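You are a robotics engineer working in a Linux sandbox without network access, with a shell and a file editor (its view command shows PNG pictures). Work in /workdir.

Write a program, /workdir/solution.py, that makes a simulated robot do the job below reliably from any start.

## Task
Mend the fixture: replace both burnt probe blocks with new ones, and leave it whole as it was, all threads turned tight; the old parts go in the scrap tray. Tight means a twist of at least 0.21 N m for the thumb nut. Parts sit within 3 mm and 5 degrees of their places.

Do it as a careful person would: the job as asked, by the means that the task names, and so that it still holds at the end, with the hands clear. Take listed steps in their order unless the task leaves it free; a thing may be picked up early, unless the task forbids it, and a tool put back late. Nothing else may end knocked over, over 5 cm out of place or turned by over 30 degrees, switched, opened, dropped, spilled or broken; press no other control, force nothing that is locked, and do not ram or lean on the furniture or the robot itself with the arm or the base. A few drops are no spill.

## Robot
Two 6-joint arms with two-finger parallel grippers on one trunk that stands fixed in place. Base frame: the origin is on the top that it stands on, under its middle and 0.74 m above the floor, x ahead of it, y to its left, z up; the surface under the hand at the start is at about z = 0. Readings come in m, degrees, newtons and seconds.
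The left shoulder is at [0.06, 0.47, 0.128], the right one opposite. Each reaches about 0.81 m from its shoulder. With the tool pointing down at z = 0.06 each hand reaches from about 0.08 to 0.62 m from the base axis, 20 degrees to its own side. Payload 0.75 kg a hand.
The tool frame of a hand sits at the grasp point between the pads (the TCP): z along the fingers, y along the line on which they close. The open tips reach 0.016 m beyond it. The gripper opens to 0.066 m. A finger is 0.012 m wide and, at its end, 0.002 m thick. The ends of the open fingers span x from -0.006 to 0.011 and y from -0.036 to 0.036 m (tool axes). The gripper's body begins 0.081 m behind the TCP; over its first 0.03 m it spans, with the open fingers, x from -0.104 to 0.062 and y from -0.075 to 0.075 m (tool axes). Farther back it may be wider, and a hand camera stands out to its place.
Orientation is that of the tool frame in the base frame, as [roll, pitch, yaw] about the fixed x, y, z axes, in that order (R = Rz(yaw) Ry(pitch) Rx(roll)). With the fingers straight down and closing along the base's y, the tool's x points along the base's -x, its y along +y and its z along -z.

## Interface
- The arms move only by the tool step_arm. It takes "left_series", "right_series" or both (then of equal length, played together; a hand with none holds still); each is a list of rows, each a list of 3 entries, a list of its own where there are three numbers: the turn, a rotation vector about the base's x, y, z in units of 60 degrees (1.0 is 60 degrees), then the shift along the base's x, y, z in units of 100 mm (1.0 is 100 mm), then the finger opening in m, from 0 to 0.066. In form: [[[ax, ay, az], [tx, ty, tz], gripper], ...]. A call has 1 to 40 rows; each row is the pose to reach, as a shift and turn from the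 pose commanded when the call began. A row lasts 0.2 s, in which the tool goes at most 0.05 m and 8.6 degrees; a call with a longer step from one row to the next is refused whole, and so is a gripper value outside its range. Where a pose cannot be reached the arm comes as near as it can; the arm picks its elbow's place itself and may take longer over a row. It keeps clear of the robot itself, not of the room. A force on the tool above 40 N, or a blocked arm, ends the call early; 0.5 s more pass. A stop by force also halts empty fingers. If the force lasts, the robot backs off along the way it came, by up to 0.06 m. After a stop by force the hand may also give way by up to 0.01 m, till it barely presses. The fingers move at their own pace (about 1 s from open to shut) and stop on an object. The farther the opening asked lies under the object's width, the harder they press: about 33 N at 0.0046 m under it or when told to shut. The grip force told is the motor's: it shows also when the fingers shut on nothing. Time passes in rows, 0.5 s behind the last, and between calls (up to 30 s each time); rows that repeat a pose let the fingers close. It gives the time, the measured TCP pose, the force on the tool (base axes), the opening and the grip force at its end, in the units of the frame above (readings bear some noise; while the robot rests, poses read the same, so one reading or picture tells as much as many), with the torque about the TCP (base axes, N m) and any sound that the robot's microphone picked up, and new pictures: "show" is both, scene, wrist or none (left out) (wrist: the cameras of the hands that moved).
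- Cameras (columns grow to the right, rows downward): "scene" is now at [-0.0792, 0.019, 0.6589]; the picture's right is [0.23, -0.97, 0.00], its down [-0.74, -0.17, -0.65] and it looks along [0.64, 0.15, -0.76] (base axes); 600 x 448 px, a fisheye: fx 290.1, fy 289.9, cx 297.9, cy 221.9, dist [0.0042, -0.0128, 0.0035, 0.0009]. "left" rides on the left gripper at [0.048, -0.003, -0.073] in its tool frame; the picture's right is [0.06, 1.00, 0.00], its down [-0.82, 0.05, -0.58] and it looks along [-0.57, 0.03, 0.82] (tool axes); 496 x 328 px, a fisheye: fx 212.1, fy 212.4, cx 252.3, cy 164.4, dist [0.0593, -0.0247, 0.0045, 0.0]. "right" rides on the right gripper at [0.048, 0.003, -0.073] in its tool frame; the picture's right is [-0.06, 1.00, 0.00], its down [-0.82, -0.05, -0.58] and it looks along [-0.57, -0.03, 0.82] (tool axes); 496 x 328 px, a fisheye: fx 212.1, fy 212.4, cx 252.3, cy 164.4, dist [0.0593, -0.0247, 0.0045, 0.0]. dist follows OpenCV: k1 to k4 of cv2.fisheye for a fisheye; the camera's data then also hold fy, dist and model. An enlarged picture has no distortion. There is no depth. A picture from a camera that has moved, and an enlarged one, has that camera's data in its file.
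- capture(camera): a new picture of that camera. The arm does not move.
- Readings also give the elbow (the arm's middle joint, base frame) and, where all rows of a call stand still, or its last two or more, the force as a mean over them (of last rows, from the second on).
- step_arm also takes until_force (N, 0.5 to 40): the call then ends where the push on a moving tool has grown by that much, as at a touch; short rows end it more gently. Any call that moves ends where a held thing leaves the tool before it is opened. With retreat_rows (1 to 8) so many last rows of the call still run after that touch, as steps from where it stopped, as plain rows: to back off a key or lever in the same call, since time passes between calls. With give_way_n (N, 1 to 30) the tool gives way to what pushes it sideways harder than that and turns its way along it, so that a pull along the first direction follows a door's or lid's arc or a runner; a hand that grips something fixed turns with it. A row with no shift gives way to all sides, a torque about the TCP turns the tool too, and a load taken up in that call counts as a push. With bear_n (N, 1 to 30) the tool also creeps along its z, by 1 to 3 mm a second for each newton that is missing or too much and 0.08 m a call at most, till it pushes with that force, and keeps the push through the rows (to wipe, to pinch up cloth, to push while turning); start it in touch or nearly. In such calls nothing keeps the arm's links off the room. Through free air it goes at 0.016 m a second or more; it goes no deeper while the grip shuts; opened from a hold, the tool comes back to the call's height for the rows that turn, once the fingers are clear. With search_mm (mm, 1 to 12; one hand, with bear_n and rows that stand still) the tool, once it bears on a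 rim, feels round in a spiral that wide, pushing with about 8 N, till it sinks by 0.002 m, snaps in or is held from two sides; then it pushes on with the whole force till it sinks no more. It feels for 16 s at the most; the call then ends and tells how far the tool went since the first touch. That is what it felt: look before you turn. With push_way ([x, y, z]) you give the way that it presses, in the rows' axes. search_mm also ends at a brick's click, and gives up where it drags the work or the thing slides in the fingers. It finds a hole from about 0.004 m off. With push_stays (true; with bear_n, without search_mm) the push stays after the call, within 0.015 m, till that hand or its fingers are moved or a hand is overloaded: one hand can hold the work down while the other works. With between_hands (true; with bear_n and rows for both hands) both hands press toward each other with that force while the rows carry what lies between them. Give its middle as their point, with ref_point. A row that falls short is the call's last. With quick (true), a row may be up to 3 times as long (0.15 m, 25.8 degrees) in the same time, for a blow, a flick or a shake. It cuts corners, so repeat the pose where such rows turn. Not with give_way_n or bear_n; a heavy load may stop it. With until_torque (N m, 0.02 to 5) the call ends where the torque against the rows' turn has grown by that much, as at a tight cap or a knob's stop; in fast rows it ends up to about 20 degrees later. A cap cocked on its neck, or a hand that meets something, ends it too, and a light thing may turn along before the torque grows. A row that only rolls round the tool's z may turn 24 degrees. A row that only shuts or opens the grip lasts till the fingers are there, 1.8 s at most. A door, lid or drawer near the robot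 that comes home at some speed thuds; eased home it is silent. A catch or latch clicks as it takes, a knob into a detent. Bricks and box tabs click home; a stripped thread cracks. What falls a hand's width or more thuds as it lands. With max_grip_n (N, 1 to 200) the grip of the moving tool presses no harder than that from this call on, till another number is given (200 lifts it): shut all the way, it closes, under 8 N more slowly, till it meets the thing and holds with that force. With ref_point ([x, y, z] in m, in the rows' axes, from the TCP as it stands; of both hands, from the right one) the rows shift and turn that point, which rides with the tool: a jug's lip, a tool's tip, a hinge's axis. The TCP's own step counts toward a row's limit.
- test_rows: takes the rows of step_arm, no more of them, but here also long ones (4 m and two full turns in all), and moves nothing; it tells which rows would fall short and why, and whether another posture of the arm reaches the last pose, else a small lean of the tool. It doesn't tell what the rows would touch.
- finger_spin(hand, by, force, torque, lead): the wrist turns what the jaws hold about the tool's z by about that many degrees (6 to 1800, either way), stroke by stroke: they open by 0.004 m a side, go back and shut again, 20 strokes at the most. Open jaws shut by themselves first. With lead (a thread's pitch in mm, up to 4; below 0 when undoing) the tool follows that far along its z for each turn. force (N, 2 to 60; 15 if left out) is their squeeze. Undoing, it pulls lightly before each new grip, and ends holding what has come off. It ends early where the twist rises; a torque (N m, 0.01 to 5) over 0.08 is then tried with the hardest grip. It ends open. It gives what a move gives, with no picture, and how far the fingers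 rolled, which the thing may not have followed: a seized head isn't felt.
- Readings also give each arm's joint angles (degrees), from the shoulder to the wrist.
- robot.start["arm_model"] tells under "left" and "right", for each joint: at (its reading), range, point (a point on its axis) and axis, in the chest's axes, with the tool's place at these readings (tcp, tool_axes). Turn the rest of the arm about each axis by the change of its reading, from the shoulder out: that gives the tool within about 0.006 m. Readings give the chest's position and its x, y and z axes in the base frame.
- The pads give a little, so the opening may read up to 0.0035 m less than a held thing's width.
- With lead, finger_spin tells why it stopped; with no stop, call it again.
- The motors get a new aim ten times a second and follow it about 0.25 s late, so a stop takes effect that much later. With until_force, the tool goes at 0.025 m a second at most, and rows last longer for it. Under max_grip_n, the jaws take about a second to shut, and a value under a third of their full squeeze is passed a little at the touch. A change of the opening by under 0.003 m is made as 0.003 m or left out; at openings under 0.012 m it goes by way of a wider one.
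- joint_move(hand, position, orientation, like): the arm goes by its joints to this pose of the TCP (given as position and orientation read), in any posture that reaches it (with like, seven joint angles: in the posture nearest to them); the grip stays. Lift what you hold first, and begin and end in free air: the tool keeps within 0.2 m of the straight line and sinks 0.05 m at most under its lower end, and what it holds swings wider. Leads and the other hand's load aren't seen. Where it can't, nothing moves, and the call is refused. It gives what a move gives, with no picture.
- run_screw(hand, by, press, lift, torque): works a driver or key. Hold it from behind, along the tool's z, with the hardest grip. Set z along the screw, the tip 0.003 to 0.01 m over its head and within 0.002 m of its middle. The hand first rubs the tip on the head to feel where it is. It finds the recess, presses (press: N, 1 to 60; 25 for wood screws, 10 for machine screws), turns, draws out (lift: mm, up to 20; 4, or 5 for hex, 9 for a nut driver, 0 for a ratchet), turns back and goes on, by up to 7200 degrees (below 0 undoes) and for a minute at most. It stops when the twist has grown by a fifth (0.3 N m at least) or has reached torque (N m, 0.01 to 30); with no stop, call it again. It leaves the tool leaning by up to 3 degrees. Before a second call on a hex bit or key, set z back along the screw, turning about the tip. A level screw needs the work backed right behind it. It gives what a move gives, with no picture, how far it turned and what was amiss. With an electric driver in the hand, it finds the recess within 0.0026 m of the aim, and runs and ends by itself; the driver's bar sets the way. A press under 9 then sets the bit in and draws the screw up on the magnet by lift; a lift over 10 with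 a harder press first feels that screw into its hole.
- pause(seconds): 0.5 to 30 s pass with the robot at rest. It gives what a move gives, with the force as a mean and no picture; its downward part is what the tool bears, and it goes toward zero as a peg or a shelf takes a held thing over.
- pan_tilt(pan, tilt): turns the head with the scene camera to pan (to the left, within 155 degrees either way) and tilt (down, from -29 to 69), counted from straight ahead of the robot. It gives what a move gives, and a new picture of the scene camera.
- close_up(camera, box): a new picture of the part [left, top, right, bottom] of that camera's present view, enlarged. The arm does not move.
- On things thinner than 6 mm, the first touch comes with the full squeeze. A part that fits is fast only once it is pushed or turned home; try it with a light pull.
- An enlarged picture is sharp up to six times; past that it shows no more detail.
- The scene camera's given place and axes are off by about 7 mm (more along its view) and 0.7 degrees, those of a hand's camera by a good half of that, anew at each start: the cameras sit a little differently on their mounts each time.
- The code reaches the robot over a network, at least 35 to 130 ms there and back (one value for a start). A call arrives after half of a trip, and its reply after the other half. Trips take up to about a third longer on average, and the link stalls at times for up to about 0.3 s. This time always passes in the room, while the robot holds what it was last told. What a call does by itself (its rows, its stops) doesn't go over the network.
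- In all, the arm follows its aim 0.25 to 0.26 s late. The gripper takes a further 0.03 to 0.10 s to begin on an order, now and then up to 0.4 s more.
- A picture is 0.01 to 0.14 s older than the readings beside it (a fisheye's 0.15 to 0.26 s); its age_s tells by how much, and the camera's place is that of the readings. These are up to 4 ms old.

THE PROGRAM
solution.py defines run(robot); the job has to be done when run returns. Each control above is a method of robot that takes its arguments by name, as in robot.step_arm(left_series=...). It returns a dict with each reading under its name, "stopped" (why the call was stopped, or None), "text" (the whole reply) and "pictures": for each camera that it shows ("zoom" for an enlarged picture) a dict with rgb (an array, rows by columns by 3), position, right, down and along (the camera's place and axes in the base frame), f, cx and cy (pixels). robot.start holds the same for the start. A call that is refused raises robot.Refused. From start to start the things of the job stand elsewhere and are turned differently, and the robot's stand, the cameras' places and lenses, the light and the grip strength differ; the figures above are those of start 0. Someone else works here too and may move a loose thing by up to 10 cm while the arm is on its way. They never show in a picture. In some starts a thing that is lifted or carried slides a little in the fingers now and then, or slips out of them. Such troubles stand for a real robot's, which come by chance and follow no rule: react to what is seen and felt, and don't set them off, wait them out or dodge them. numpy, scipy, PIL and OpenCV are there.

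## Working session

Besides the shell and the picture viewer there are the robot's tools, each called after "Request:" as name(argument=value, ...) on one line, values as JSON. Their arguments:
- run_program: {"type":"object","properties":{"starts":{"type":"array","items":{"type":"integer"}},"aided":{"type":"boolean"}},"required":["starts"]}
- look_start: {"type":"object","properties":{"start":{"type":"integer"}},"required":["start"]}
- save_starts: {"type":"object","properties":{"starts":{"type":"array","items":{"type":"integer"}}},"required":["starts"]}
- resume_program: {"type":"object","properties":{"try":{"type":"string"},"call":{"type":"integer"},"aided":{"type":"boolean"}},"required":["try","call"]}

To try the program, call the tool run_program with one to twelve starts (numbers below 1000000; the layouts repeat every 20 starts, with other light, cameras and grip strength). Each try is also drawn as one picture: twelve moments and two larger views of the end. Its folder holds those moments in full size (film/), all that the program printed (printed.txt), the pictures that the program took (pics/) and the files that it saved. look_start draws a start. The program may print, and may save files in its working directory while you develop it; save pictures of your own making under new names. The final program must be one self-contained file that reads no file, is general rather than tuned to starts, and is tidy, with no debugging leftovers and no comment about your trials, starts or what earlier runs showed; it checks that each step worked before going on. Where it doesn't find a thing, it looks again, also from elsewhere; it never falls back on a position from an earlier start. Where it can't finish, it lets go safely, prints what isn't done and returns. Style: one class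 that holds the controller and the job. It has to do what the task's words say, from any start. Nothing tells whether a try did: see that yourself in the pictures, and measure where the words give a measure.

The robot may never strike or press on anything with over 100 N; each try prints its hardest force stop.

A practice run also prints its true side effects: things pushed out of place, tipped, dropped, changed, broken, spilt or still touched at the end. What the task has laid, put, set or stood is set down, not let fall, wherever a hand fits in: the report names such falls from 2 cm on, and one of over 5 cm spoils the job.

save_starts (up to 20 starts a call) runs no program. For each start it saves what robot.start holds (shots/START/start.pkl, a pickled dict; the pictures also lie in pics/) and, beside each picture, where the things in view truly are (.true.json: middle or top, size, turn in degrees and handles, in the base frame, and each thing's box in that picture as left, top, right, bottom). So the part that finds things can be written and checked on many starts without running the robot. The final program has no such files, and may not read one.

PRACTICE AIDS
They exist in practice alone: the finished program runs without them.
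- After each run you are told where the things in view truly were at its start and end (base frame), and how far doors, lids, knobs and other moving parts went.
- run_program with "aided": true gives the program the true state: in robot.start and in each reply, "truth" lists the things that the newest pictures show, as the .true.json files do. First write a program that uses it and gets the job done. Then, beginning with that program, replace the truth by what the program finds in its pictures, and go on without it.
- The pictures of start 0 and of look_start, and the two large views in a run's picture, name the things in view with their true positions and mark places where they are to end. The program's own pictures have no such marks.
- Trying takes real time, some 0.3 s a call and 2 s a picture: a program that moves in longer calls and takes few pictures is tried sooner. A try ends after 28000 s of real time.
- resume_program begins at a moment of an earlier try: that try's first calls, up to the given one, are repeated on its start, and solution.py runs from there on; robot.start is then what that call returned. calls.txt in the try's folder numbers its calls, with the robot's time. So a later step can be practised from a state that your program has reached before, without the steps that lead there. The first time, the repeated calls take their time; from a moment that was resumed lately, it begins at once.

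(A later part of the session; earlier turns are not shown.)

```bash
cd /workdir; cat dev/a_geom.py
```

```text
"""Mend the probe fixture: take it apart, swap the burnt probe blocks, and build it up again.

The arms are soft and their readings are off by some degrees, so every fine move is measured with
the hand's camera: edge models of the fingers, the fixture and the parts are fitted to its pictures.
Poses are 4 x 4 matrices, lengths are in metres.
"""
from collections import namedtuple
from functools import lru_cache
from itertools import islice, product

import cv2
import numpy as np
from numpy.linalg import inv, norm
from scipy.ndimage import gaussian_filter1d, uniform_filter1d
from scipy.optimize import least_squares
from scipy.spatial.transform import Rotation


# ---------------------------------------------------------------------------------------- geometry

def pose(position=(0, 0, 0), axes=None):
    T = np.eye(4)
    T[:3, 3] = position
    if axes is not None:
        T[:3, :3] = axes
    return T


def shift(x=0.0, y=0.0, z=0.0):
    return pose((x, y, z))


def spin(degrees):
    """A turn about z."""
    return twist([0, 0, 0, 0, 0, np.radians(degrees)])


def swing(degrees):
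    """A turn about y."""
    return twist([0, 0, 0, 0, np.radians(degrees), 0])


def twist(v):
    return pose(v[:3], cv2.Rodrigues(np.array(v[3:], float))[0])


def untwist(T):
    return np.r_[T[:3, 3], Rotation.from_matrix(T[:3, :3]).as_rotvec()]


def gap(A, B):
    """The shift and the turn, in base axes, that take pose B to pose A."""
    return np.r_[A[:3, 3] - B[:3, 3], Rotation.from_matrix(A[:3, :3] @ B[:3, :3].T).as_rotvec()]


def distance(A, B):
    """How far apart two poses are, seen from above."""
    return norm(A[:2, 3] - B[:2, 3])


def moved(T, v):
    return pose(T[:3, 3] + v[:3], twist(v)[:3, :3] @ T[:3, :3])


def at_height(T, z):
    return pose((T[0, 3], T[1, 3], z), T[:3, :3])


def level(T):
    """The upright pose with the same place and heading."""
    return pose(T[:3, 3]) @ spin(heading(T))


def apply(T, points):
    return np.asarray(points) @ T[:3, :3].T + T[:3, 3]


def heading(T):
    """The turn about the vertical, of a part that stands or a tool that points down."""
    return np.degrees(np.arctan2(-T[0, 1], T[1, 1]))


def lean(T):
    """Degrees by which a part is off upright."""
    return np.degrees(np.arccos(np.clip(T[2, 2], -1, 1)))


def pitch(T):
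    """Degrees by which a tool is swung about its closing line, from pointing down."""
    return np.degrees(np.arctan2(T[2, 0], -T[2, 2]))


def wrap(degrees, period=360):
    return (degrees + period / 2) % period - period / 2


def grid(*axes):
    return np.stack(np.meshgrid(*axes, indexing="ij"), -1).reshape(-1, len(axes))


def span(limit, step):
    n = int(round(limit / step))
    return np.arange(-n, n + 1) * step


def twists(vectors):
    T = np.tile(np.eye(4), (len(vectors), 1, 1))
    T[:, :3, 3] = vectors[:, :3]
    T[:, :3, :3] = Rotation.from_rotvec(vectors[:, 3:]).as_matrix()
    return T


def spread(mm, degrees):
    """Six standard deviations of a pose, from one or three in millimetres and in degrees."""
    return np.r_[np.ones(3) * mm / 1000, np.radians(np.ones(3) * degrees)]


# ------------------------------------------------------------------------------------------ shapes

def rect(size_x, size_y, x=0.0, y=0.0):
    return np.array([[-1, -1], [1, -1], [1, 1], [-1, 1]]) * [size_x / 2, size_y / 2] + [x, y]


def ring(diameter, x=0.0, y=0.0, sides=16):
    a = (np.arange(sides) + 0.5) * 2 * np.pi / sides
    return np.c_[np.cos(a), np.sin(a)] * diameter / 2 + [x, y]


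def prism(outline, z0, z1, hue, holes=(), foot=True, upper=None):
    """A convex solid. One without a hue only hides things; without foot its lower edges aren't used."""
    n = len(outline)
    i = np.arange(n)
    j = (i + 1) % n
    low = np.c_[outline, np.full(n, z0)]
    high = np.c_[outline if upper is None else upper, np.full(n, z1)]
    normals = np.cross(low[j] - low, high - low)
    normals /= norm(normals, axis=1)[:, None]
    planes = np.r_[np.c_[normals, -(normals * low).sum(1)], [[0, 0, 1, -z1], [0, 0, -1, z0]]]
    edges = [np.c_[high, high[j], i, np.full(n, n)], np.c_[low, high, i, (i - 1) % n]]
    if foot:
        edges.append(np.c_[low, low[j], i, np.full(n, n + 1)])
    return dict(hue=hue, planes=planes, edges=np.concatenate(edges), height=z1 - z0, thin=False, shiny=False,
                middle=(low + high).mean(0) / 2, holes=[np.c_[h, np.full(len(h), z1)] for h in holes])


def placed(solids, T):
    """The solids, moved by T."""
    back = inv(T)
    return [dict(s, planes=s["planes"] @ back, middle=apply(T, s["middle"]), holes=[apply(T, h) for h in s["holes"]],
                 edges=np.c_[apply(T, s["edges"][:, :3]), apply(T, s["edges"][:, 3:6]), s["edges"][:, 6:]])
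            for s in solids]


def unseen(solids):
    return [dict(s, hue=None) for s in solids]


def corners(solids):
    return np.unique(np.concatenate([s["edges"][:, :6].reshape(-1, 3) for s in solids]), axis=0)


def resting(solids, T, point):
    """The pose, turned like T, in which solids stand on a point with their middle over it."""
    x, y, _ = apply(T, solids[0]["middle"])
    return pose(point - np.array([x, y, apply(T, corners(solids))[:, 2].min()])) @ T


def clearance(points, solids):
    """The least gap between some points and some solids; below zero where they cut."""
    return min((points @ s["planes"][:, :3].T + s["planes"][:, 3]).max(1).min() for s in solids)


def walls(size_x, size_y, height):
    """The rim of a tray."""
    return [prism(outline, 0, height, None) for side in (-1, 1) for outline in (
        rect(0.006, size_y, x=side * (size_x / 2 - 0.003)), rect(size_x, 0.006, y=side * (size_y / 2 - 0.003)))]


def finger_tips(opening, length=0.024, margin=0.0):
    """The tapering ends of both fingers, in the tool frame."""
    solids = []
    for side in (-1, 1):
        cuts = []
        for back in (length, 0.0):
            x0, x1 = -0.0013 - 0.357 * back - margin, 0.0087 + 0.196 * back + margin
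            y0, y1 = -0.00015 + 0.099 * back - margin, 0.00146 + 0.45 * back + margin
            cuts.append(rect(x1 - x0, y1 - y0, (x0 + x1) / 2, side * (opening + y0 + y1) / 2))
        solids.append(prism(cuts[0], TIP - length, TIP + margin, "dark", foot=False, upper=cuts[1]))
    return solids


def gripper(opening):
    """What the gripper hides from its own camera."""
    knuckles = [prism(rect(0.03, 0.07, 0.017, side * (opening / 2 + 0.041)), -0.055, -0.032, None)
                for side in (-1, 1)]
    return unseen(finger_tips(opening, 0.065, 0.0004)) + knuckles


@lru_cache
def hull_points(opening):
    """Points all over the fingers, the near face of the gripper's body and the wrist, in the tool frame."""
    cuts = [corners(finger_tips(opening, length)) for length in np.arange(0.003, 0.075, 0.004)]
    body = grid(np.linspace(-0.104, 0.062, 12), np.linspace(-0.075, 0.075, 11), [-0.081])
    wrist = np.c_[ring(0.09, sides=8), np.full(8, -HAND)]
    return np.unique(np.concatenate(cuts + [body, wrist]), axis=0)


def finger_room(G, opening, solids):
    """The least gap between some solids and a gripper that comes to the pose G along its z."""
    points = hull_points(opening)
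    return clearance(apply(G, np.r_[points, points - [0, 0, 0.035]]), solids)


HAND = 0.2                        # from the wrist to the TCP
TIP = 0.016                       # the finger tips lie this far beyond the TCP
TIPS = shift(0.0037, 0, TIP)      # their middle, in the tool frame
DOWN = np.diag([-1.0, 1, -1, 1])  # a tool that points down
STUDS = (-0.07, 0.07)             # along the fixture
POCKETS = (-0.034, 0.0, 0.034)
PITCH = 0.00125

BASE = ([prism(rect(0.11, 0.2), 0.0, 0.0295, "pale"), prism(rect(0.043, 0.099), 0.03, 0.038, "dark")]
        + [prism(ring(0.018, 0, y, 8), 0.03, 0.049, None) for y in STUDS]
        + [prism(ring(0.008, 0, y, 6), 0.049, 0.079, None) for y in STUDS])
WINDOWS = [ring(0.023, 0, y) for y in POCKETS]
STUD_HOLES = [ring(0.009, 0, y, 8) for y in STUDS]
FLIP = shift(z=0.021) @ swing(180)  # turns a nut over, about the middle of its head


def nut_shape():
    hole = [ring(0.0088, sides=8)]
    head = prism(ring(0.0305, sides=12), 0.005, 0.016, "brass", hole)
    collar = prism(ring(0.018, sides=12), 0.016, 0.021, "brass", hole, foot=False)
    return [dict(head, shiny=True)] + placed([dict(collar, shiny=True, thin=True)], FLIP)


def block_shape(body_hue, pin_hue):
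    pins = [prism(ring(0.0026, x, y, 6), 0.018, 0.038, pin_hue, foot=False, upper=ring(0.0018, x, y, 6))
            for x in (-0.008, 0, 0.008) for y in (-0.004, 0.004)]
    return [prism(rect(0.036, 0.024), 0, 0.018, body_hue)] + [dict(pin, thin=True) for pin in pins]


# Each part has its origin under its middle and is gripped across its x. Heights in the fixture: entry,
# where it first meets it; stop, where it comes to rest when put on; seat, where it belongs.
# hold is the height above its underside at which the finger tips take it.
KINDS = {
    "nut": dict(solids=nut_shape(), hue="gold", size=(0.03, 0.03, 0.016), period=30,
                entry=0.08, stop=0.0745, seat=0.067, hold=0.007, opening=0.044),
    "nest plate": dict(solids=[prism(rect(0.054, 0.176), 0, 0.010, "blue", WINDOWS + STUD_HOLES)],
                       hue="blue", size=(0.054, 0.176, 0.010), period=180,
                       entry=0.08, stop=0.057, seat=0.057, hold=0.0015, opening=0.066),
    "guide plate": dict(solids=[prism(rect(0.05, 0.176), 0, 0.008, "gold", WINDOWS + STUD_HOLES)],
                        hue="gold", size=(0.05, 0.176, 0.008), period=180,
                        entry=0.08, stop=0.049, seat=0.049, hold=0.0015, opening=0.066),
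    "block": dict(solids=block_shape("pale", "gold"), hue="pale", size=(0.036, 0.024, 0.018), period=180,
                  entry=0.049, stop=0.03, seat=0.03, hold=0.0095, opening=0.05),
    "burnt block": dict(solids=block_shape("brown", "black"), hue="brown", size=(0.036, 0.024, 0.018), period=180,
                        entry=0.049, stop=0.03, seat=0.03, hold=0.0115, opening=0.05),
}
SCRAP_TRAY = dict(solids=[prism(rect(0.112, 0.142), 0, 0.025, "red", foot=False, upper=rect(0.12, 0.15))],
                  kind="scrap tray", hue="red", size=(0.12, 0.15, 0.025))
BLOCK_TRAY = dict(hue="blue", size=(0.1, 0.15, 0.016))
TRAY_FLOOR = 0.004


# ---------------------------------------------------------------------------------------- pictures

def camera_pose(picture):
    u, _, v = np.linalg.svd(np.array([picture["right"], picture["down"], picture["along"]]).T)
    return pose(picture["position"], u @ v)


def project(picture, points):
    """Pixels of points that are given in the camera's frame."""
    x, y, z = np.moveaxis(np.asarray(points, float), -1, 0)
    if "dist" in picture:
        r = np.hypot(x, y) + 1e-12
        angle = np.arctan2(r, z)
        scale = angle * np.polyval(np.r_[picture["dist"][::-1], 1], angle ** 2) / r
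    else:
        scale = 1 / np.maximum(z, 1e-4)
    return np.stack([picture["cx"] + picture["f"] * scale * x,
                     picture["cy"] + picture.get("fy", picture["f"]) * scale * y], -1)


def ramp(x, zero, one):
    return np.clip((x - zero) / (one - zero), 0, 1)


def hue_map(rgb, hue):
    """How well each pixel suits a hue, from 0 to 1."""
    rgb = np.asarray(rgb, np.float32)
    r, g, b = np.moveaxis(np.log(rgb + 8), -1, 0)
    if hue == "blue":
        return ramp(b - g, 0.12, 0.3) * ramp(b - r, 0.3, 0.5)
    if hue == "gold":
        return ramp(g - b, 0.25, 0.45) * ramp(r - g, -0.25, -0.08)
    if hue == "brass":  # gold, or white with glare
        return np.maximum(hue_map(rgb, "gold"), ramp(rgb[..., 0], 225, 245))
    if hue == "green":
        return ramp(g - r, 0.15, 0.3) * ramp(b - g, 0.08, -0.05)
    if hue == "red":
        return ramp(r - g, 0.55, 0.8) * ramp(g - b, 0.6, 0.4)
    if hue == "brown":
        return ramp(r - g, 0.08, 0.18) * ramp(r - g, 0.65, 0.5) * ramp(g - b, 0.02, 0.12) * ramp(g - b, 0.75, 0.55)
    if hue == "black":
        return ramp(rgb.mean(-1), 45, 25)
    if hue == "pale":
        return ramp(abs(r - g), 0.3, 0.18) * ramp(abs(b - g), 0.4, 0.27) * ramp(rgb.mean(-1), 45, 70)
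    return ramp(rgb.mean(-1), 115, 90) * ramp(g - r, 0.33, 0.2) * ramp(b - r, 0.5, 0.35)


def pixels(image, uv):
    uv = uv.astype(np.float32)
    return cv2.remap(image, uv[..., 0], uv[..., 1], cv2.INTER_LINEAR)


def hidden(points, eye, solids):
    """Which points have a solid between them and the eye."""
    out = np.zeros(len(points), bool)
    for solid in solids:
        planes = solid["planes"]
        a = points @ planes[:, :3].T + planes[:, 3]
        b = planes[:, :3] @ eye + planes[:, 3]
        t = a / np.where(abs(a - b) < 1e-12, 1e-12, a - b)
        enter = np.where((a > 0) & (b <= 0), t, 0).max(1)
        leave = np.where((a <= 0) & (b > 0), t, 1).min(1)
        out |= ~((a > 0) & (b > 0)).any(1) & (enter < leave)
    return out


def in_front(view, solids):
    """Solids that cover the same part of a view, but lie before all else."""
    eye = pose(view["camera"][:3, 3])
    return placed(solids, eye @ np.diag([0.1, 0.1, 0.1, 1]) @ inv(eye))


def edge_points(solid, eye, up, step):
    """Rows of point, tangent, inward direction and a flag that marks the outline."""
    edges, normals = solid["edges"], solid["planes"][:, :3]
    wall, other = edges[:, 6:].astype(int).T
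    toward = eye - solid["middle"]
    facing = solid["planes"] @ np.r_[eye, 1] / norm(toward)
    shows, at_end = facing > 0, other >= len(facing) - 2
    outline = shows[wall] != shows[other]
    used = outline | (at_end & shows[other] & (facing[wall] * solid["height"] > 0.002))
    if solid["shiny"]:  # faces that mirror the mat don't stand out from it
        shows &= 2 * (normals @ toward) * (normals @ up) - toward @ up > -0.3 * norm(toward)
        used = np.where(at_end, shows[wall] != shows[other], outline)
    lines = [np.c_[edges[:, :6], -normals[np.where(shows[other], wall, other)], outline][used]]
    if shows[-2]:
        lines += [np.c_[h, np.roll(h, -1, 0), (h - h.mean(0)) / norm(h[0] - h.mean(0)), np.zeros(len(h))]
                  for h in solid["holes"]]
    lines = np.concatenate(lines)
    way = lines[:, 3:6] - lines[:, :3]
    length, ray = norm(way, axis=1), eye - lines[:, :3]
    n = np.maximum(1, np.round(norm(np.cross(way, ray), axis=1) / norm(ray, axis=1) / step)).astype(int)
    k = np.repeat(np.arange(len(lines)), n)
    points = lines[k, :3] + way[k] * ((np.arange(len(k)) - (np.cumsum(n) - n)[k] + 0.5) / n[k])[:, None]
    return np.c_[points, way[k] / length[k, None], lines[k, 6:]]


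def visible_edges(view, solids, T, step):
    """The edges of solids at pose T that a view shows: points, pixels, outward normals, hues and two flags."""
    M = inv(view["camera"]) @ T
    eye = inv(M)[:3, 3]
    rows, hues = [], []
    for solid in solids:
        if solid["hue"]:
            e = edge_points(solid, eye, T[2, :3], step)
            toward = eye - e[:, :3]
            near = e[:, :3] + 0.0008 * toward / norm(toward, axis=1)[:, None] + 0.0003 * e[:, 6:9]
            covered = hidden(near, eye, [s for s in solids if s is not solid])
            e = e[~covered & ~hidden(apply(T, near), view["camera"][:3, 3], view["screens"])]
            rows.append(np.c_[e, np.full(len(e), solid["thin"])])
            hues += [solid["hue"]] * len(e)
    e, hues = np.concatenate(rows), np.array(hues)
    local = apply(M, e[:, :3])
    uv = project(view, local)
    along = project(view, apply(M, e[:, :3] + 1e-4 * e[:, 3:6])) - uv
    inward = project(view, apply(M, e[:, :3] + 1e-4 * e[:, 6:9])) - uv
    normal = along[:, ::-1] * [-1, 1] / (norm(along, axis=1)[:, None] + 1e-12)
    normal *= np.where((inward * normal).sum(1) > 0, -1, 1)[:, None]
    shown = (local[:, 2] > 0.01) & (uv > 4).all(1) & (uv < np.array(view["rgb"].shape[1::-1]) - 5).all(1)
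    return e[shown, :3], uv[shown], normal[shown], hues[shown], e[shown, 9] > 0, e[shown, 10] > 0


def seek_edges(view, uv, normal, outline, hues, reach):
    """Search along the normals for edges with the right hue inside; gives offsets and scores."""
    s = span(reach + 5, 0.5)
    line = uv[:, None] + s[None, :, None] * normal[:, None]
    along = (normal[:, ::-1] * [-1, 1])[:, None]
    image = view["rgb"].astype(np.float32)
    profile = sum(pixels(image, line + k * along) for k in (-1, 0, 1)) / 3
    slope = 2 * norm(gaussian_filter1d(profile, 1.2, axis=1, order=1), axis=2)
    suits = np.zeros(slope.shape)
    for hue in set(hues):
        suits[hues == hue] = hue_map(profile[hues == hue], hue)
    suits = uniform_filter1d(suits, 5, axis=1)
    inside = np.roll(suits, 5, 1)
    fall = np.maximum(inside - np.roll(suits, -5, 1), 0)
    gate = np.where(outline[:, None], np.maximum(fall, 0.15 * inside), (inside + fall) / 2)
    peak = (slope >= np.roll(slope, 1, 1)) & (slope > np.roll(slope, -1, 1)) & (slope > 4) & (abs(s) <= reach)
    score = peak * gate * slope / (slope + 12)
    i = np.arange(len(uv))
    j = np.clip((score * np.exp(-0.5 * (s / reach) ** 2)).argmax(1), 1, len(s) - 2)
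    before, at, after = slope[i, j - 1], slope[i, j], slope[i, j + 1]
    return s[j] + 0.25 * np.clip((before - after) / np.minimum(before - 2 * at + after, -1e-6), -2, 2), score[i, j]


def outline_scores(view, solids, T, candidates, blur=3.0):
    """For candidate poses near T: how well the outline parts the solids' hue from its surroundings."""
    points, _, normal, hues, outline, _ = visible_edges(view, solids, T, 0.004)
    score = np.zeros(len(candidates))
    M = inv(view["camera"]) @ candidates
    for hue in set(hues[outline]):
        k = outline & (hues == hue)
        uv = project(view, points[k] @ M[:, :3, :3].transpose(0, 2, 1) + M[:, None, :3, 3])
        suits = cv2.GaussianBlur(hue_map(view["rgb"], hue).astype(np.float32), (0, 0), blur)
        score += (pixels(suits, uv - 1.5 * blur * normal[k]) - pixels(suits, uv + 1.5 * blur * normal[k])).sum(1)
    return score / max(outline.sum(), 10)


# share: of the edge points, those that agree (thin pins may fail to show); merit: the same of all points,
# lower where they are few, and glaring pins count in part; information: how well the pose is known, in its own axes.
Fit = namedtuple("Fit", "pose share merit information")


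def best(fits):
    return max(fits, key=lambda f: f.merit)


def fit(sights, prior, sigma, start=None, reach=12, step=0.003):
    """Fit one pose to the edges in sights, a list of (view, solids)."""
    T = prior if start is None else start
    stiffness = np.diag(sigma ** -2.0)
    for r in [reach * 0.55 ** k for k in range(8) if reach * 0.55 ** k > 2.6] + [2.5, 2.5]:
        found, scores, thick, glare = [], [], [], []
        for view, solids in sights:
            points, uv, normal, hues, outline, thin = visible_edges(view, solids, T, step)
            if len(points):
                offset, score = seek_edges(view, uv, normal, outline, hues, r)
                found.append((view, inv(view["camera"]), points, normal, (uv * normal).sum(1) + offset))
                scores.append(score)
                thick.append(~thin)
                glare.append(thin * (hues == "gold") * hue_map(pixels(view["rgb"], uv[None])[0], "pale"))
        if sum(map(len, scores)) < 12:
            return Fit(T, 0.0, 0.0, np.zeros((6, 6)))
        scores, thick = np.concatenate(scores), np.concatenate(thick)

        def misses(at):
            return np.concatenate([(project(v, apply(back @ at, p)) * n).sum(1) - o for v, back, p, n, o in found])

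        for scale in (r / 1.5, r / 2.5, r / 4):
            e = misses(T)
            J = np.stack([(misses(T @ twist(d)) - e) / 1e-5 for d in np.eye(6) * 1e-5], 1)
            weight = scores / (1 + (e / scale) ** 2) ** 2 / (2 * max(scale, 0.6)) ** 2
            information = J.T @ (J * weight[:, None])
            pull = J.T @ (weight * e) + stiffness @ untwist(inv(prior) @ T)
            T = T @ twist(-np.linalg.solve(information + stiffness, pull))
    agree = (abs(misses(T)) < 1.3) & (scores > 0.08)
    share = max(agree.mean(), agree[thick].sum() / max(thick.sum(), 30))
    return Fit(T, share, np.maximum(agree, 0.7 * np.concatenate(glare)).sum() / (len(agree) + 40), information)


def wrong_way_up(view, T):
    """Whether a nut at T shows the other end: one is plain, on the other the collar's edge stands out."""
    eye = apply(inv(T), view["camera"][:3, 3])
    if abs(eye[2]) < 0.6 * norm(eye):
        return False
    spokes = ring(2, sides=48)[:, None] * np.arange(0.0065, 0.013, 0.0004)[:, None]
    spokes = apply(T if eye[2] > 0 else T @ FLIP, np.dstack([spokes, np.full(spokes.shape[:2], 0.016)]))
    light = pixels(view["rgb"], project(view, apply(inv(view["camera"]), spokes))).mean(2)
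    light = uniform_filter1d(np.log(light + 20), 3, axis=0, mode="wrap")
    kinks = abs(light[:, :-6] + light[:, 6:] - 2 * light[:, 3:-3]).max(1)
    kinks[hidden(spokes[:, -1], view["camera"][:3, 3], view["screens"])] = 0
    return (np.percentile(kinks, 75) > 0.17) == (eye[2] > 0)


def ribs_show(view, T):
    """Whether a nest plate at T shows ribs between its windows, as only its upper face does."""
    strips = np.array([grid(x + span(0.003, 0.0005), y + span(0.008, 0.0004), [0.009]) for x, y in rect(0.032, 0.034)])
    light = pixels(view["rgb"], project(view, apply(inv(view["camera"]) @ T, strips)))
    light = np.log(light.reshape(4, 13, -1, 3).mean((1, 3)) + 20)
    return np.median(abs(light[:, :-8] + light[:, 8:] - 2 * light[:, 4:-4]).max(1)) > 0.14


def silhouettes(view, hue):
    """Outlines of the patches of a hue in a picture. Pale ones are also split into warm and cold."""
    masks = [hue_map(view["rgb"], hue) > 0.5]
    if hue == "pale":
        red, _, blue = np.moveaxis(np.log(cv2.GaussianBlur(view["rgb"], (0, 0), 1) + 8.0), -1, 0)
        masks += [masks[0] & (red - blue + 0.2 * (red - 5) > cut) for cut in (-0.06, 0.0, 0.06, 0.12, 0.18)]
    found = []
    for mask in masks:
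        mask = cv2.morphologyEx(mask.astype(np.uint8), cv2.MORPH_OPEN, np.ones((5, 5), np.uint8))
        for contour in cv2.findContours(mask, cv2.RETR_LIST, cv2.CHAIN_APPROX_SIMPLE)[0]:
            reach = (contour[:, 0] @ ring(2).T).max(0)
            if cv2.contourArea(contour, True) < -150 and all(abs(reach - other).max() > 3 for other in found):
                found.append(reach)
    return found


def fill_silhouette(view, solid, reach, turns):
    """Place a solid, turned in given ways, so that it fills an outline; gives poses and misfits, the best first.

    The outline is given by how far it reaches in sixteen directions of an undistorted picture.
    """
    ways, camera = ring(2), view["camera"]
    points = (corners([solid]) - solid["middle"]) @ turns.transpose(0, 2, 1)
    uv, depth = np.tile(reach @ ways / 8, (len(turns), 1)), np.full(len(turns), 0.2)
    for _ in range(4):
        ray = np.c_[(uv - [view["cx"], view["cy"]]) / view["f"], np.ones(len(uv))]
        to_mat = (camera[2, 3] + points[..., 2].min(1)) / np.maximum(-ray @ camera[2, :3], 0.1)
        depth = np.minimum(np.maximum(depth, 0.1), to_mat)
        middles = ray * depth[:, None]
        own = (project(view, points @ camera[:3, :3] + middles[:, None]) @ ways.T).max(1)
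        uv, depth = uv + (reach - own) @ ways / 8, depth * own.mean(1) / reach.mean()
    poses = np.tile(np.eye(4), (len(turns), 1, 1))
    poses[:, :3, :3], poses[:, :3, 3] = turns, apply(camera, middles) - turns @ solid["middle"]
    misfit = np.sqrt(abs(reach - own) + 0.5).mean(1) + 10 * (poses[:, 2, 3] > 0.12)
    return poses[misfit.argsort()], np.sort(misfit)


def match_silhouettes(view, part, wanted):
    """For each patch of a part's colour in a wanted place: the best upright pose, and the best of any."""
    body, random = part["solids"][0], np.random.default_rng(0)
    turns = Rotation.from_quat(random.normal(size=(4000, 4))).as_matrix()
    faces = [(0, 0)] if "plate" in part["kind"] else [(0, 0), (90, 0), (-90, 0), (0, 90), (0, -90)]
    turns = turns[turns[:, 2, 2] > (-0.5 if "block" in part["kind"] else -0.1)]
    rough = [(*fill_silhouette(view, body, reach, turns[:400]), reach) for reach in silhouettes(view, part["hue"])]
    rough = sorted((entry for entry in rough if wanted(entry[0][0])), key=lambda entry: entry[1][0])
    for _, _, reach in rough[:8]:
        guesses = []
        for face in faces:
            lying = Rotation.from_euler("xyz", [(*face, yaw) for yaw in range(0, 180, 12)], degrees=True)
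            guesses += list(fill_silhouette(view, body, reach, lying.as_matrix())[0][:4])
        for T in fill_silhouette(view, body, reach, turns)[0][:20]:
            nearby = Rotation.from_rotvec(random.normal(0, 0.07, (80, 3))).as_matrix() @ T[:3, :3]
            guesses.append(fill_silhouette(view, body, reach, nearby)[0][0])
        sights = [(view, part["solids"])]
        yield (best(fit(sights, T, spread(10, [1, 1, 10]), reach=10, step=0.002) for T in guesses[:4]).pose,
               best(fit(sights, T, spread(10, 10), reach=10, step=0.002) for T in guesses).pose)


def plan_view(view, z):
    """The picture, laid onto the level z and sampled on MAP."""
    local = apply(inv(view["camera"]), np.dstack([MAP, np.full(MAP.shape[:2], z)]))
    return pixels(view["rgb"], np.where(local[..., 2:] > 0.01, project(view, local), -9))


CELL = 0.002
MAP = np.stack(np.meshgrid(np.arange(-0.2, 0.7, CELL), np.arange(-0.6, 0.6, CELL), indexing="ij"), -1)


def patches(view, hue, z, least, most, where=True):
    """Poses (x across, y along) of the patches of a hue on level z whose two sides lie between bounds."""
    mask = np.uint8(where & (hue_map(plan_view(view, z), hue) > 0.5))
    out = []
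    for contour in cv2.findContours(mask, cv2.RETR_EXTERNAL, cv2.CHAIN_APPROX_SIMPLE)[0]:
        (column, row), (wide, high), angle = cv2.minAreaRect(contour)
        sides = (np.sort([wide, high]) + 1) * CELL
        if all(sides > least) and all(sides < most):
            x, y = MAP[0, 0] + np.array([row, column]) * CELL
            out.append(shift(x, y) @ spin(wrap((0 if wide > high else 90) - angle, 180)))
    return out


def on_map(image, points):
    """The values that an image on MAP has at some points."""
    cells = np.round((np.asarray(points)[..., :2] - MAP[0, 0]) / CELL).astype(int)
    return image[tuple(np.moveaxis(np.clip(cells, 0, np.array(image.shape) - 1), -1, 0))]


def mark(mask, T, outline):
    """Fill an outline, given in the frame T, into a mask on MAP."""
    cells = (apply(T, np.c_[outline, np.zeros(len(outline))])[:, :2] - MAP[0, 0]) / CELL
    return cv2.fillPoly(mask, [np.round(cells[:, ::-1]).astype(np.int32)], 1)
```

```bash
cd /workdir; cat dev/b_robot.py
```

```text
# ----------------------------------------------------------------------------------------- the job

JOINTS = [0, 1, 3, 4, 5, 6]       # those of the seven readings that move
SIDE = {"left": 1, "right": -1}
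OTHER = {"left": "right", "right": "left"}
WIDE = [98, 0, 398, 300]          # the part of a hand camera's view that holds the work
TRAVEL = 0.13                     # height of the TCP between places
STRETCH = 0.602                   # the most from shoulder to wrist
REACH = 0.565                     # of an upright tool at TRAVEL, from the arm's foot
ASKEW = 4                         # degrees of lean from which a part doesn't count as standing
SWINGS = np.linspace(-50, 34, 11)                 # degrees by which the tool can be swung just over the mat
GAZES = ((0, 58), (20, 50), (-20, 50), (0, 40))   # pan and tilt of the head
LOW, HIGH = -168, 162             # the wrist's angles at the ends of a stroke
LEAD = PITCH * (HIGH - LOW) / 360
TWIST = 0.38                      # N m at the wrist for a tight nut, with room for friction and noise


class Trouble(Exception):
    """A step didn't work out."""


class FixtureRepair:
    """The controller of both arms, and the job."""

    def __init__(self, robot):
        self.robot = robot
        self.state = robot.start
        self.lens = dict(robot.start["pictures"])
        self.random = np.random.default_rng(0)
        self.hands = {}
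        for hand in SIDE:
            model = robot.start["arm_model"][hand]
            chest = np.array(robot.start["chest position"])
            axes = np.array(model["axis"])[JOINTS]
            limits = np.radians(model["range"])[JOINTS]
            limits[2], limits[4, 0] = (0.35, 2.65), 0.3  # elbow and wrist are kept from straightening or folding
            u, _, v = np.linalg.svd(np.array(model["tool_axes"]).T)
            self.hands[hand] = dict(
                axes=axes / norm(axes, axis=1)[:, None], points=np.array(model["point"])[JOINTS] + chest,
                zero=np.radians(model["at"])[JOINTS], limits=limits, home=pose(model["tcp"] + chest, u @ v),
                mount=inv(self.reading(hand)) @ camera_pose(self.lens[hand]),
                errors=np.zeros(9), sightings=[], local=np.eye(4), rest=self.reading(hand), doubt=np.inf,
                sag=np.zeros(3), opening=0.066, part=None, grasp=None)
        self.head = np.eye(4)
        self.fixture = self.mat = self.headroom = None
        self.scrap_tray, self.block_tray = (dict(tray, pose=None, seen=True) for tray in (SCRAP_TRAY, BLOCK_TRAY))
        self.parts = []
        self.snags = []  # spots on which a part couldn't be set down
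        self.to_do = ["take the nuts and plates off", "put the burnt blocks in the scrap tray",
                      "fit the new blocks", "put the plates back", "screw the nuts down tight"]

    # -- readings and kinematics

    def call(self, control, **arguments):
        try:
            reply = getattr(self.robot, control)(**arguments)
        except self.robot.Refused as refusal:
            raise Trouble(str(refusal)) from None
        if "left_position" in reply:
            self.state = reply
        return reply

    def reading(self, hand):
        axes = Rotation.from_euler("xyz", self.state[hand + "_orientation"], degrees=True).as_matrix()
        return pose(self.state[hand + "_position"], axes)

    def joints(self, hand):
        return np.radians(self.state[hand + "_joint angles"])[JOINTS]

    def wrist(self, hand):
        """The last joint's angle, counted about the tool's z."""
        arm = self.hands[hand]
        return np.degrees(self.joints(hand)[5]) * np.sign(arm["axes"][5] @ arm["home"][:3, 2])

    def width(self, hand):
        return self.state[hand + "_grip_width"]

    def chain(self, hand, q):
        """The tool's pose and its Jacobian at these joint angles."""
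        arm = self.hands[hand]
        T, axes, points = np.eye(4), [], []
        for axis, point, angle in zip(arm["axes"], arm["points"], q - arm["zero"]):
            axes.append(T[:3, :3] @ axis)
            points.append(apply(T, point))
            turn = cv2.Rodrigues(axis * angle)[0]
            T = T @ pose(point - turn @ point, turn)
        T = T @ arm["home"]
        return T, np.c_[np.cross(axes, T[:3, 3] - points), axes].T

    def corrected(self, hand, q, reading, errors):
        """Where the tool truly is, given six joint offsets and three of the arm's foot."""
        return pose(errors[6:]) @ self.chain(hand, q + errors[:6])[0] @ inv(self.chain(hand, q)[0]) @ reading

    def tool(self, hand):
        arm = self.hands[hand]
        return arm["local"] @ self.corrected(hand, self.joints(hand), self.reading(hand), arm["errors"])

    def solve(self, hand, target):
        """The joint readings that bring the tool to the target, and how far it stays short."""
        arm = self.hands[hand]
        goal = pose(-arm["errors"][6:]) @ inv(arm["local"]) @ target
        x, y = goal[:2, 3] - arm["points"][0, :2]
        azimuth = np.degrees(np.arctan2(y, x))
        roll = wrap(heading(goal) - azimuth) * SIDE[hand]
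        q = np.radians([-SIDE[hand] * azimuth, 10, 90, 0, 80, roll])
        for _ in range(30):
            T, J = self.chain(hand, q + arm["errors"][:6])
            miss = gap(goal, T)
            if norm(miss) < 1e-5:
                break
            q = q + np.clip(np.linalg.solve(J.T @ J + 1e-5 * np.eye(6), J.T @ miss), -0.3, 0.3)
            q = np.clip(q, *arm["limits"].T)
        return q, norm(miss)

    def reaches(self, hand, G):
        """Whether the tool can take a pose, and the one from which it comes down to it."""
        return all(self.solve(hand, P)[1] < 0.001 for P in (G, at_height(G @ shift(z=-0.035), TRAVEL)))

    def radius(self, hand, T):
        return norm(T[:2, 3] - self.hands[hand]["points"][0, :2])

    def nearer(self, T):
        return min(SIDE, key=lambda hand: self.radius(hand, T) + 0.002 * SIDE[hand])

    # -- motion

    def series(self, hand, steps):
        """Shifts and turns as the rows that the robot takes."""
        opening = self.hands[hand]["opening"]
        return {hand + "_series": [[(v[3:] / np.radians(60)).tolist(), (v[:3] * 10).tolist(), opening] for v in steps]}

    def play(self, hand, steps, slack=0.0, **options):
        """Run rows of shifts and turns; those that would overstretch the arm are drawn in.

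        rest follows where the tool would be without friction; doubt tells how unsure that has become.
        """
        arm, steps = self.hands[hand], np.array(steps, float)
        for v in steps:
            x, y, z = apply(moved(arm["rest"], v), (0, 0, -HAND)) - arm["points"][1]
            v[:2] -= np.array([x, y]) * max(1 - np.sqrt(STRETCH ** 2 - z ** 2) / np.hypot(x, y), 0)
        reply = self.call("step_arm", **self.series(hand, steps), **options)
        arm["rest"] = moved(arm["rest"], steps[-1])
        short = "out of reach" in reply["text"] and norm(gap(self.reading(hand), arm["rest"])[:3]) >= slack
        arm["doubt"] += (norm(steps[-1, :3]) / 0.04) ** 2 + (norm(steps[-1, 3:]) / 0.2) ** 2
        if reply["stopped"] or short:
            arm["rest"] = shift(z=-0.02 * self.radius(hand, self.reading(hand))) @ self.reading(hand)
            arm["doubt"] = np.inf
        if arm["part"] and not self.holds(hand, arm["part"]):
            raise Trouble(f"the {arm['part']['kind']} left the fingers")
        if short or (reply["stopped"] and "until_torque" not in options):
            raise Trouble(reply["stopped"] or "a pose is out of reach")
        return reply

    def way_to(self, hand, target):
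        """The shift and turn that the command needs for the tool to reach the target."""
        q, _ = self.solve(hand, target)
        goal = self.chain(hand, q)[0] @ inv(self.chain(hand, self.joints(hand))[0]) @ self.reading(hand)
        return gap(goal, self.hands[hand]["rest"])

    def clears_body(self, hand, G):
        """Whether the robot's own body lets the tool come down to a pose."""
        steps = [self.way_to(hand, P) for P in (at_height(G @ shift(z=-0.035), TRAVEL), G)]
        return "fall short" not in self.call("test_rows", **self.series(hand, steps))["text"]

    def glide(self, hand, target, pace):
        """Go straight to the target; friction leaves the tool some millimetres off."""
        way = self.way_to(hand, target)
        n = int(np.ceil(max(norm(way[:3]) / pace, np.degrees(norm(way[3:])) / 7, 1)))
        share = np.cumsum(np.r_[0.4, np.ones(n - 1), 0.6])
        share = share / share[-1]
        for first in range(0, len(share), 40):
            done = share[first - 1] if first else 0
            self.play(hand, np.outer(share[first:first + 40] - done, way), slack=0.02)

    def detour(self, hand, start, end):
        """How far the middle of a way has to be put aside, to keep it clear of tall things."""
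        if self.headroom is None:
            return np.zeros(2)
        offsets = grid(span(0.2, 0.02), span(0.2, 0.02))
        vias, k = (start + end) / 2 + offsets, np.linspace(0, 1, 12)[:, None, None]
        cost = 0.15 * norm(offsets, axis=1) + (norm(vias - self.hands[hand]["points"][0, :2], axis=1) > REACH)
        for point in (start, end):
            nearness = np.maximum(0.13 - on_map(self.headroom, vias + k * (point - vias)), 0) / 0.02
            cost += norm(point - vias, axis=1) * (1 + (nearness ** 2).mean(0))
        return offsets[cost.argmin()]

    def move(self, hand, target, pace=0.03):
        """Go to the target, in two legs where something is in the way or the wrist turns far."""
        now = self.tool(hand)
        change = np.degrees(self.solve(hand, target)[0] - self.joints(hand))
        turn = SIDE[hand] * (change[5] - change[0])
        aside = self.detour(hand, now[:2, 3], target[:2, 3]) if distance(now, target) > 0.05 else np.zeros(2)
        if abs(turn) + abs(pitch(now)) + abs(pitch(target)) > 150 or aside.any():
            halfway = shift(*aside) @ pose((now[:3, 3] + target[:3, 3]) / 2)
            self.glide(hand, halfway @ spin(heading(now) + turn / 2) @ DOWN, pace)
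        self.glide(hand, target, pace)

    def dither(self, hand, path, sizes):
        """Follow a path while all joints swing to and fro, which frees them of their friction."""
        load = np.interp(self.radius(hand, self.reading(hand)), [0.3, 0.55], [0, 1])
        degrees = [0.25, 0.55 + 0.45 * load, -0.7 - 0.25 * load, -0.4, 0.5, 0.3]
        wave = self.chain(hand, self.joints(hand))[1] @ np.radians(degrees)
        self.play(hand, path + np.outer(sizes * (-1) ** np.arange(len(sizes)), wave))

    def shake(self, hand, way, pace=0.004, fade=15):
        """A short, exact move."""
        n = int(np.clip(np.ceil(max(norm(way[:3]) / pace, np.degrees(norm(way[3:])) / 3)), 1, 24))
        sizes = np.r_[np.full(n, 2.0), np.linspace(2.2, 0.3, fade), 0]
        self.dither(hand, np.outer(np.minimum(np.arange(1, len(sizes) + 1) / n, 1), way), sizes)

    def settle(self, hand, target, across=0.001, height=0.002, pace=0.004):
        """Bring the tool to a nearby target, to within the given bounds or till it touches something."""
        arm = self.hands[hand]
        for slack in (1, 1, 1.2, 1.5, 2, 3):
            self.shake(hand, self.way_to(hand, target), pace)
            if self.state[hand + "_wrist_force"][2] > 6:
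                if norm(gap(target, self.tool(hand))[:3]) > 0.005:
                    raise Trouble("something is in the hand's way")
                return self.lift(hand, self.lag(hand) / 2, 1)
            arm["doubt"] = max(1 / (1 + 1 / arm["doubt"]), 0.4)
            arm["rest"] = moved(arm["rest"], arm["doubt"] * gap(self.reading(hand), arm["rest"]))
            miss = gap(target, self.tool(hand)) / slack
            if norm(miss[:2]) < across and abs(miss[2]) < height and norm(miss[3:]) < np.radians(0.6):
                return
        if norm(miss[:3]) > 0.002:
            raise Trouble("the hand doesn't get to its aim")

    def roll(self, hand, angle, opening=None, rise=0.0, pace=22, **options):
        """Set the fingers, then turn the last joint to an angle, and no other joint with it."""
        arm = self.hands[hand]
        degrees = angle - self.wrist(hand)
        n = int(np.ceil(abs(degrees) / pace + 1e-6))
        share = np.arange(1 if opening is None else 0, n + 1) / n
        arm["opening"] = arm["opening"] if opening is None else opening
        axis = arm["rest"][:3, 2] + arm["sag"]
        rest = shift(z=rise) @ arm["rest"] @ spin(degrees)
        reply = self.play(hand, np.outer(share, np.r_[0, 0, rise, axis / norm(axis) * np.radians(degrees)]), **options)
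        if not reply["stopped"]:
            arm["rest"] = rest
        return reply

    def learn_sag(self, hand, angle):
        """Roll in free air; the tool's wobble tells how far it hangs off its commanded axis."""
        arm = self.hands[hand]
        before, degrees = self.reading(hand), angle - self.wrist(hand)
        arm["sag"] = np.zeros(3)
        self.roll(hand, angle)
        wobble = complex(*(self.reading(hand)[:3, 2] - before[:3, 2])[:2])
        off = wobble / (np.exp(-1j * np.radians(degrees)) - 1)
        arm["sag"] = np.clip([off.real, off.imag, 0], -0.04, 0.04)
        arm["rest"] = self.reading(hand)

    def grip(self, hand, opening, **options):
        self.hands[hand]["opening"] = opening
        for _ in range(3):
            before = self.width(hand)
            self.play(hand, np.zeros((1, 6)), **options)
            if abs(self.width(hand) - opening) < 0.0015 or abs(self.width(hand) - before) < 0.0005:
                break
            if opening == 0 and self.state[hand + "_finger_force"] > 15:
                break

    def lift(self, hand, height, rows):
        self.play(hand, np.outer(np.arange(1, rows + 1) / rows, [0, 0, height, 0, 0, 0]))

    def rise(self, hand, z=TRAVEL):
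        for _ in range(3):
            now = self.tool(hand)
            if now[2, 3] > z - 0.004:
                break
            self.lift(hand, min(z - now[2, 3] + 0.004, 0.2), 6)

    def go(self, hand, target):
        """Travel to a pose in free air, by way of a safe height."""
        self.rise(hand)
        if norm(gap(target, self.tool(hand))[:2]) > 0.02 and target[2, 3] < TRAVEL - 0.005:
            self.move(hand, at_height(target, TRAVEL))
        self.move(hand, target)

    def park(self, hand, turn=0):
        spot = shift(0.32, 0.46 * SIDE[hand], 0.29) @ spin(turn) @ DOWN
        if turn or norm(gap(spot, self.tool(hand))[:3]) > 0.03:
            self.rise(hand, 0.17)
            self.move(hand, spot, 0.04)

    def use(self, hand):
        """Get the other hand out of this one's way."""
        self.park(OTHER[hand])

    # -- seeing

    def from_hand(self, hand, picture):
        """A picture of the hand's camera with that camera's true pose, and the things that block its view."""
        arm, tool = self.hands[hand], self.tool(hand)
        screens = placed(gripper(self.width(hand)), tool)
        held = placed(arm["part"]["solids"], tool @ arm["grasp"]) if arm["part"] else []
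        return dict(picture, camera=tool @ arm["mount"], screens=screens + held, fingers=screens)

    def hand_view(self, hand):
        return self.from_hand(hand, self.call("close_up", camera=hand, box=WIDE)["pictures"]["zoom"])

    def scene_view(self, gaze):
        if norm(np.subtract(self.state["head pan, tilt"], gaze)) > 2:
            self.call("pan_tilt", pan=gaze[0], tilt=gaze[1])
        picture = self.lens["scene"] = self.call("capture", camera="scene")["pictures"]["scene"]
        return dict(picture, camera=self.head @ camera_pose(picture), screens=[])

    def scene_detail(self, point, radius):
        """An enlarged part of the scene camera's view, round a point."""
        lens = self.lens["scene"]
        local = apply(inv(self.head @ camera_pose(lens)), point)
        half = np.clip(lens["f"] * radius / norm(local), 40, 150)
        middle = np.clip(project(lens, local), half, np.array(lens["rgb"].shape[1::-1]) - half)
        box = [int(v) for v in np.r_[middle - half, middle + half]]
        picture = self.call("close_up", camera="scene", box=box)["pictures"]["zoom"]
        return dict(picture, camera=self.head @ camera_pose(picture), screens=[])

    def calibrate_camera(self, hand):
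        """Find where the hand's camera sits, from the outlines of the fingers at two openings."""
        arm, steps = self.hands[hand], span(0.013, 0.001)
        candidates = twists(grid(steps, steps, steps, [0], [0], [0]))
        for turn in (0, -60, -110, 40):  # each has another background
            self.park(hand, turn * SIDE[hand])
            sights = []
            for opening, box in ((0.03, [168, 70, 338, 240]), (0.066, [138, 40, 368, 270])):
                self.grip(hand, opening)
                picture = self.call("close_up", camera=hand, box=box)["pictures"]["zoom"]
                sights.append((dict(picture, camera=arm["mount"], screens=[]), finger_tips(self.width(hand))))
            scores = sum(outline_scores(view, tips, np.eye(4), candidates) for view, tips in sights)
            found = fit(sights, np.eye(4), spread(6, 0.25), candidates[scores.argmax()], 10, 0.001)
            if found.share > 0.7:
                arm["mount"] = inv(found.pose) @ arm["mount"]
                return
        raise Trouble("the fingers can't be made out")

    def stack(self, but=None):
        """The parts that are on the fixture, in its frame."""
        return [solid for part in self.parts if part["fitted"] and part is not but
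                for solid in placed(part["solids"], shift(z=part["raised"]) @ part["place"])]

    def sight_fixture(self, hand, view):
        """Measure the true pose of the hand against the fixture; improve the arm's model and the view by it."""
        arm, tool = self.hands[hand], self.tool(hand)
        solids = BASE + self.stack()
        fits = [fit([(view, solids)], self.fixture, spread(2, 0.6))] if len(arm["sightings"]) > 1 else []
        if not fits or fits[0].share < 0.75:
            turns = twists(np.radians(grid([0], [0], [0], span(16, 2), span(16, 2), span(9, 3))))
            candidates = view["camera"] @ turns @ inv(view["camera"]) @ self.fixture
            guess = candidates[outline_scores(view, solids, self.fixture, candidates, 4).argmax()]
            fits.append(fit([(view, solids)], self.fixture, spread(15, 6), guess, 24))
        T, share, _, information = best(fits)
        if share < 0.6:
            return False
        T = fit([(view, BASE + unseen(self.stack()))], T, spread(1, 0.3), reach=3).pose  # the parts have some play
        true = self.fixture @ inv(T) @ tool
        covariance = inv(information + np.diag(spread(20, 8) ** -2.0)) + np.diag(spread(0.3, 0.12) ** 2)
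        arm["sightings"].append((self.joints(hand), self.reading(hand), true, np.linalg.cholesky(inv(covariance)).T))
        self.refit_arm(hand)
        arm["local"] = true @ inv(self.corrected(hand, self.joints(hand), self.reading(hand), arm["errors"]))
        view.update(self.from_hand(hand, view))
        return True

    def refit_arm(self, hand):
        arm = self.hands[hand]
        sigma = np.r_[np.radians([2, 1, 1, 6, 2.5, 4]), 0.006, 0.006, 0.003]
        sightings = arm["sightings"][:3] + arm["sightings"][3:][-7:]

        def misses(errors):
            out = [errors / sigma]
            for q, reading, true, weight in sightings:
                miss = true @ inv(self.corrected(hand, q, reading, errors))
                out.append(weight @ untwist(inv(self.fixture) @ miss @ self.fixture))
            return np.concatenate(out)

        arm["errors"] = least_squares(misses, arm["errors"], x_scale=sigma, loss="soft_l1", max_nfev=8).x

    def find_fixture(self):
        """Find the fixture with the scene camera, and correct that camera's pose by it."""
        solids = BASE + self.stack()
        nearby = twists(grid(span(0.02, 0.004), span(0.02, 0.004), [0], [0], [0], np.radians(span(6, 3))))
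        for gaze in GAZES:
            view = self.scene_view(gaze)
            guesses = []
            for T in patches(view, "blue", 0.067, (0.035, 0.11), (0.1, 0.24)):
                scores = outline_scores(view, solids, T, T @ nearby, 1.0)
                guesses.append((scores.max(), T @ nearby[scores.argmax()]))
            for _, guess in sorted(guesses, key=lambda g: -g[0])[:2]:
                view = self.scene_detail(apply(guess, (0, 0, 0.04)), 0.14)
                T, share = fit([(view, solids)], guess, spread([20, 20, 8], [0.7, 0.7, 10]), reach=24)[:2]
                if share > 0.65:
                    ray = T[:3, 3] - view["camera"][:3, 3]
                    self.fixture = at_height(pose(-0.3 * ray * T[2, 3] / ray[2]) @ level(T), 0)
                    self.head = self.fixture @ inv(T)
                    return
        raise Trouble("the fixture isn't in sight")

    def calibrate_arm(self, hand):
        """Look at the fixture from three poses, or more where it can't be made out."""
        side = SIDE[hand]
        self.use(hand)
        for x, y, z, turn in ((0, 0.11, 0.19, -90), (0, 0.14, 0.14, -65), (0, 0.07, 0.135, -90),
                              (0.02, 0.15, 0.2, -100), (0, 0.1, 0.16, -80)):
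            self.move(hand, self.fixture @ shift(x, side * y, z) @ spin(side * turn) @ DOWN)
            self.sight_fixture(hand, self.hand_view(hand))
            if len(self.hands[hand]["sightings"]) > 2:
                return
        raise Trouble("the fixture can't be made out from the hand")
```

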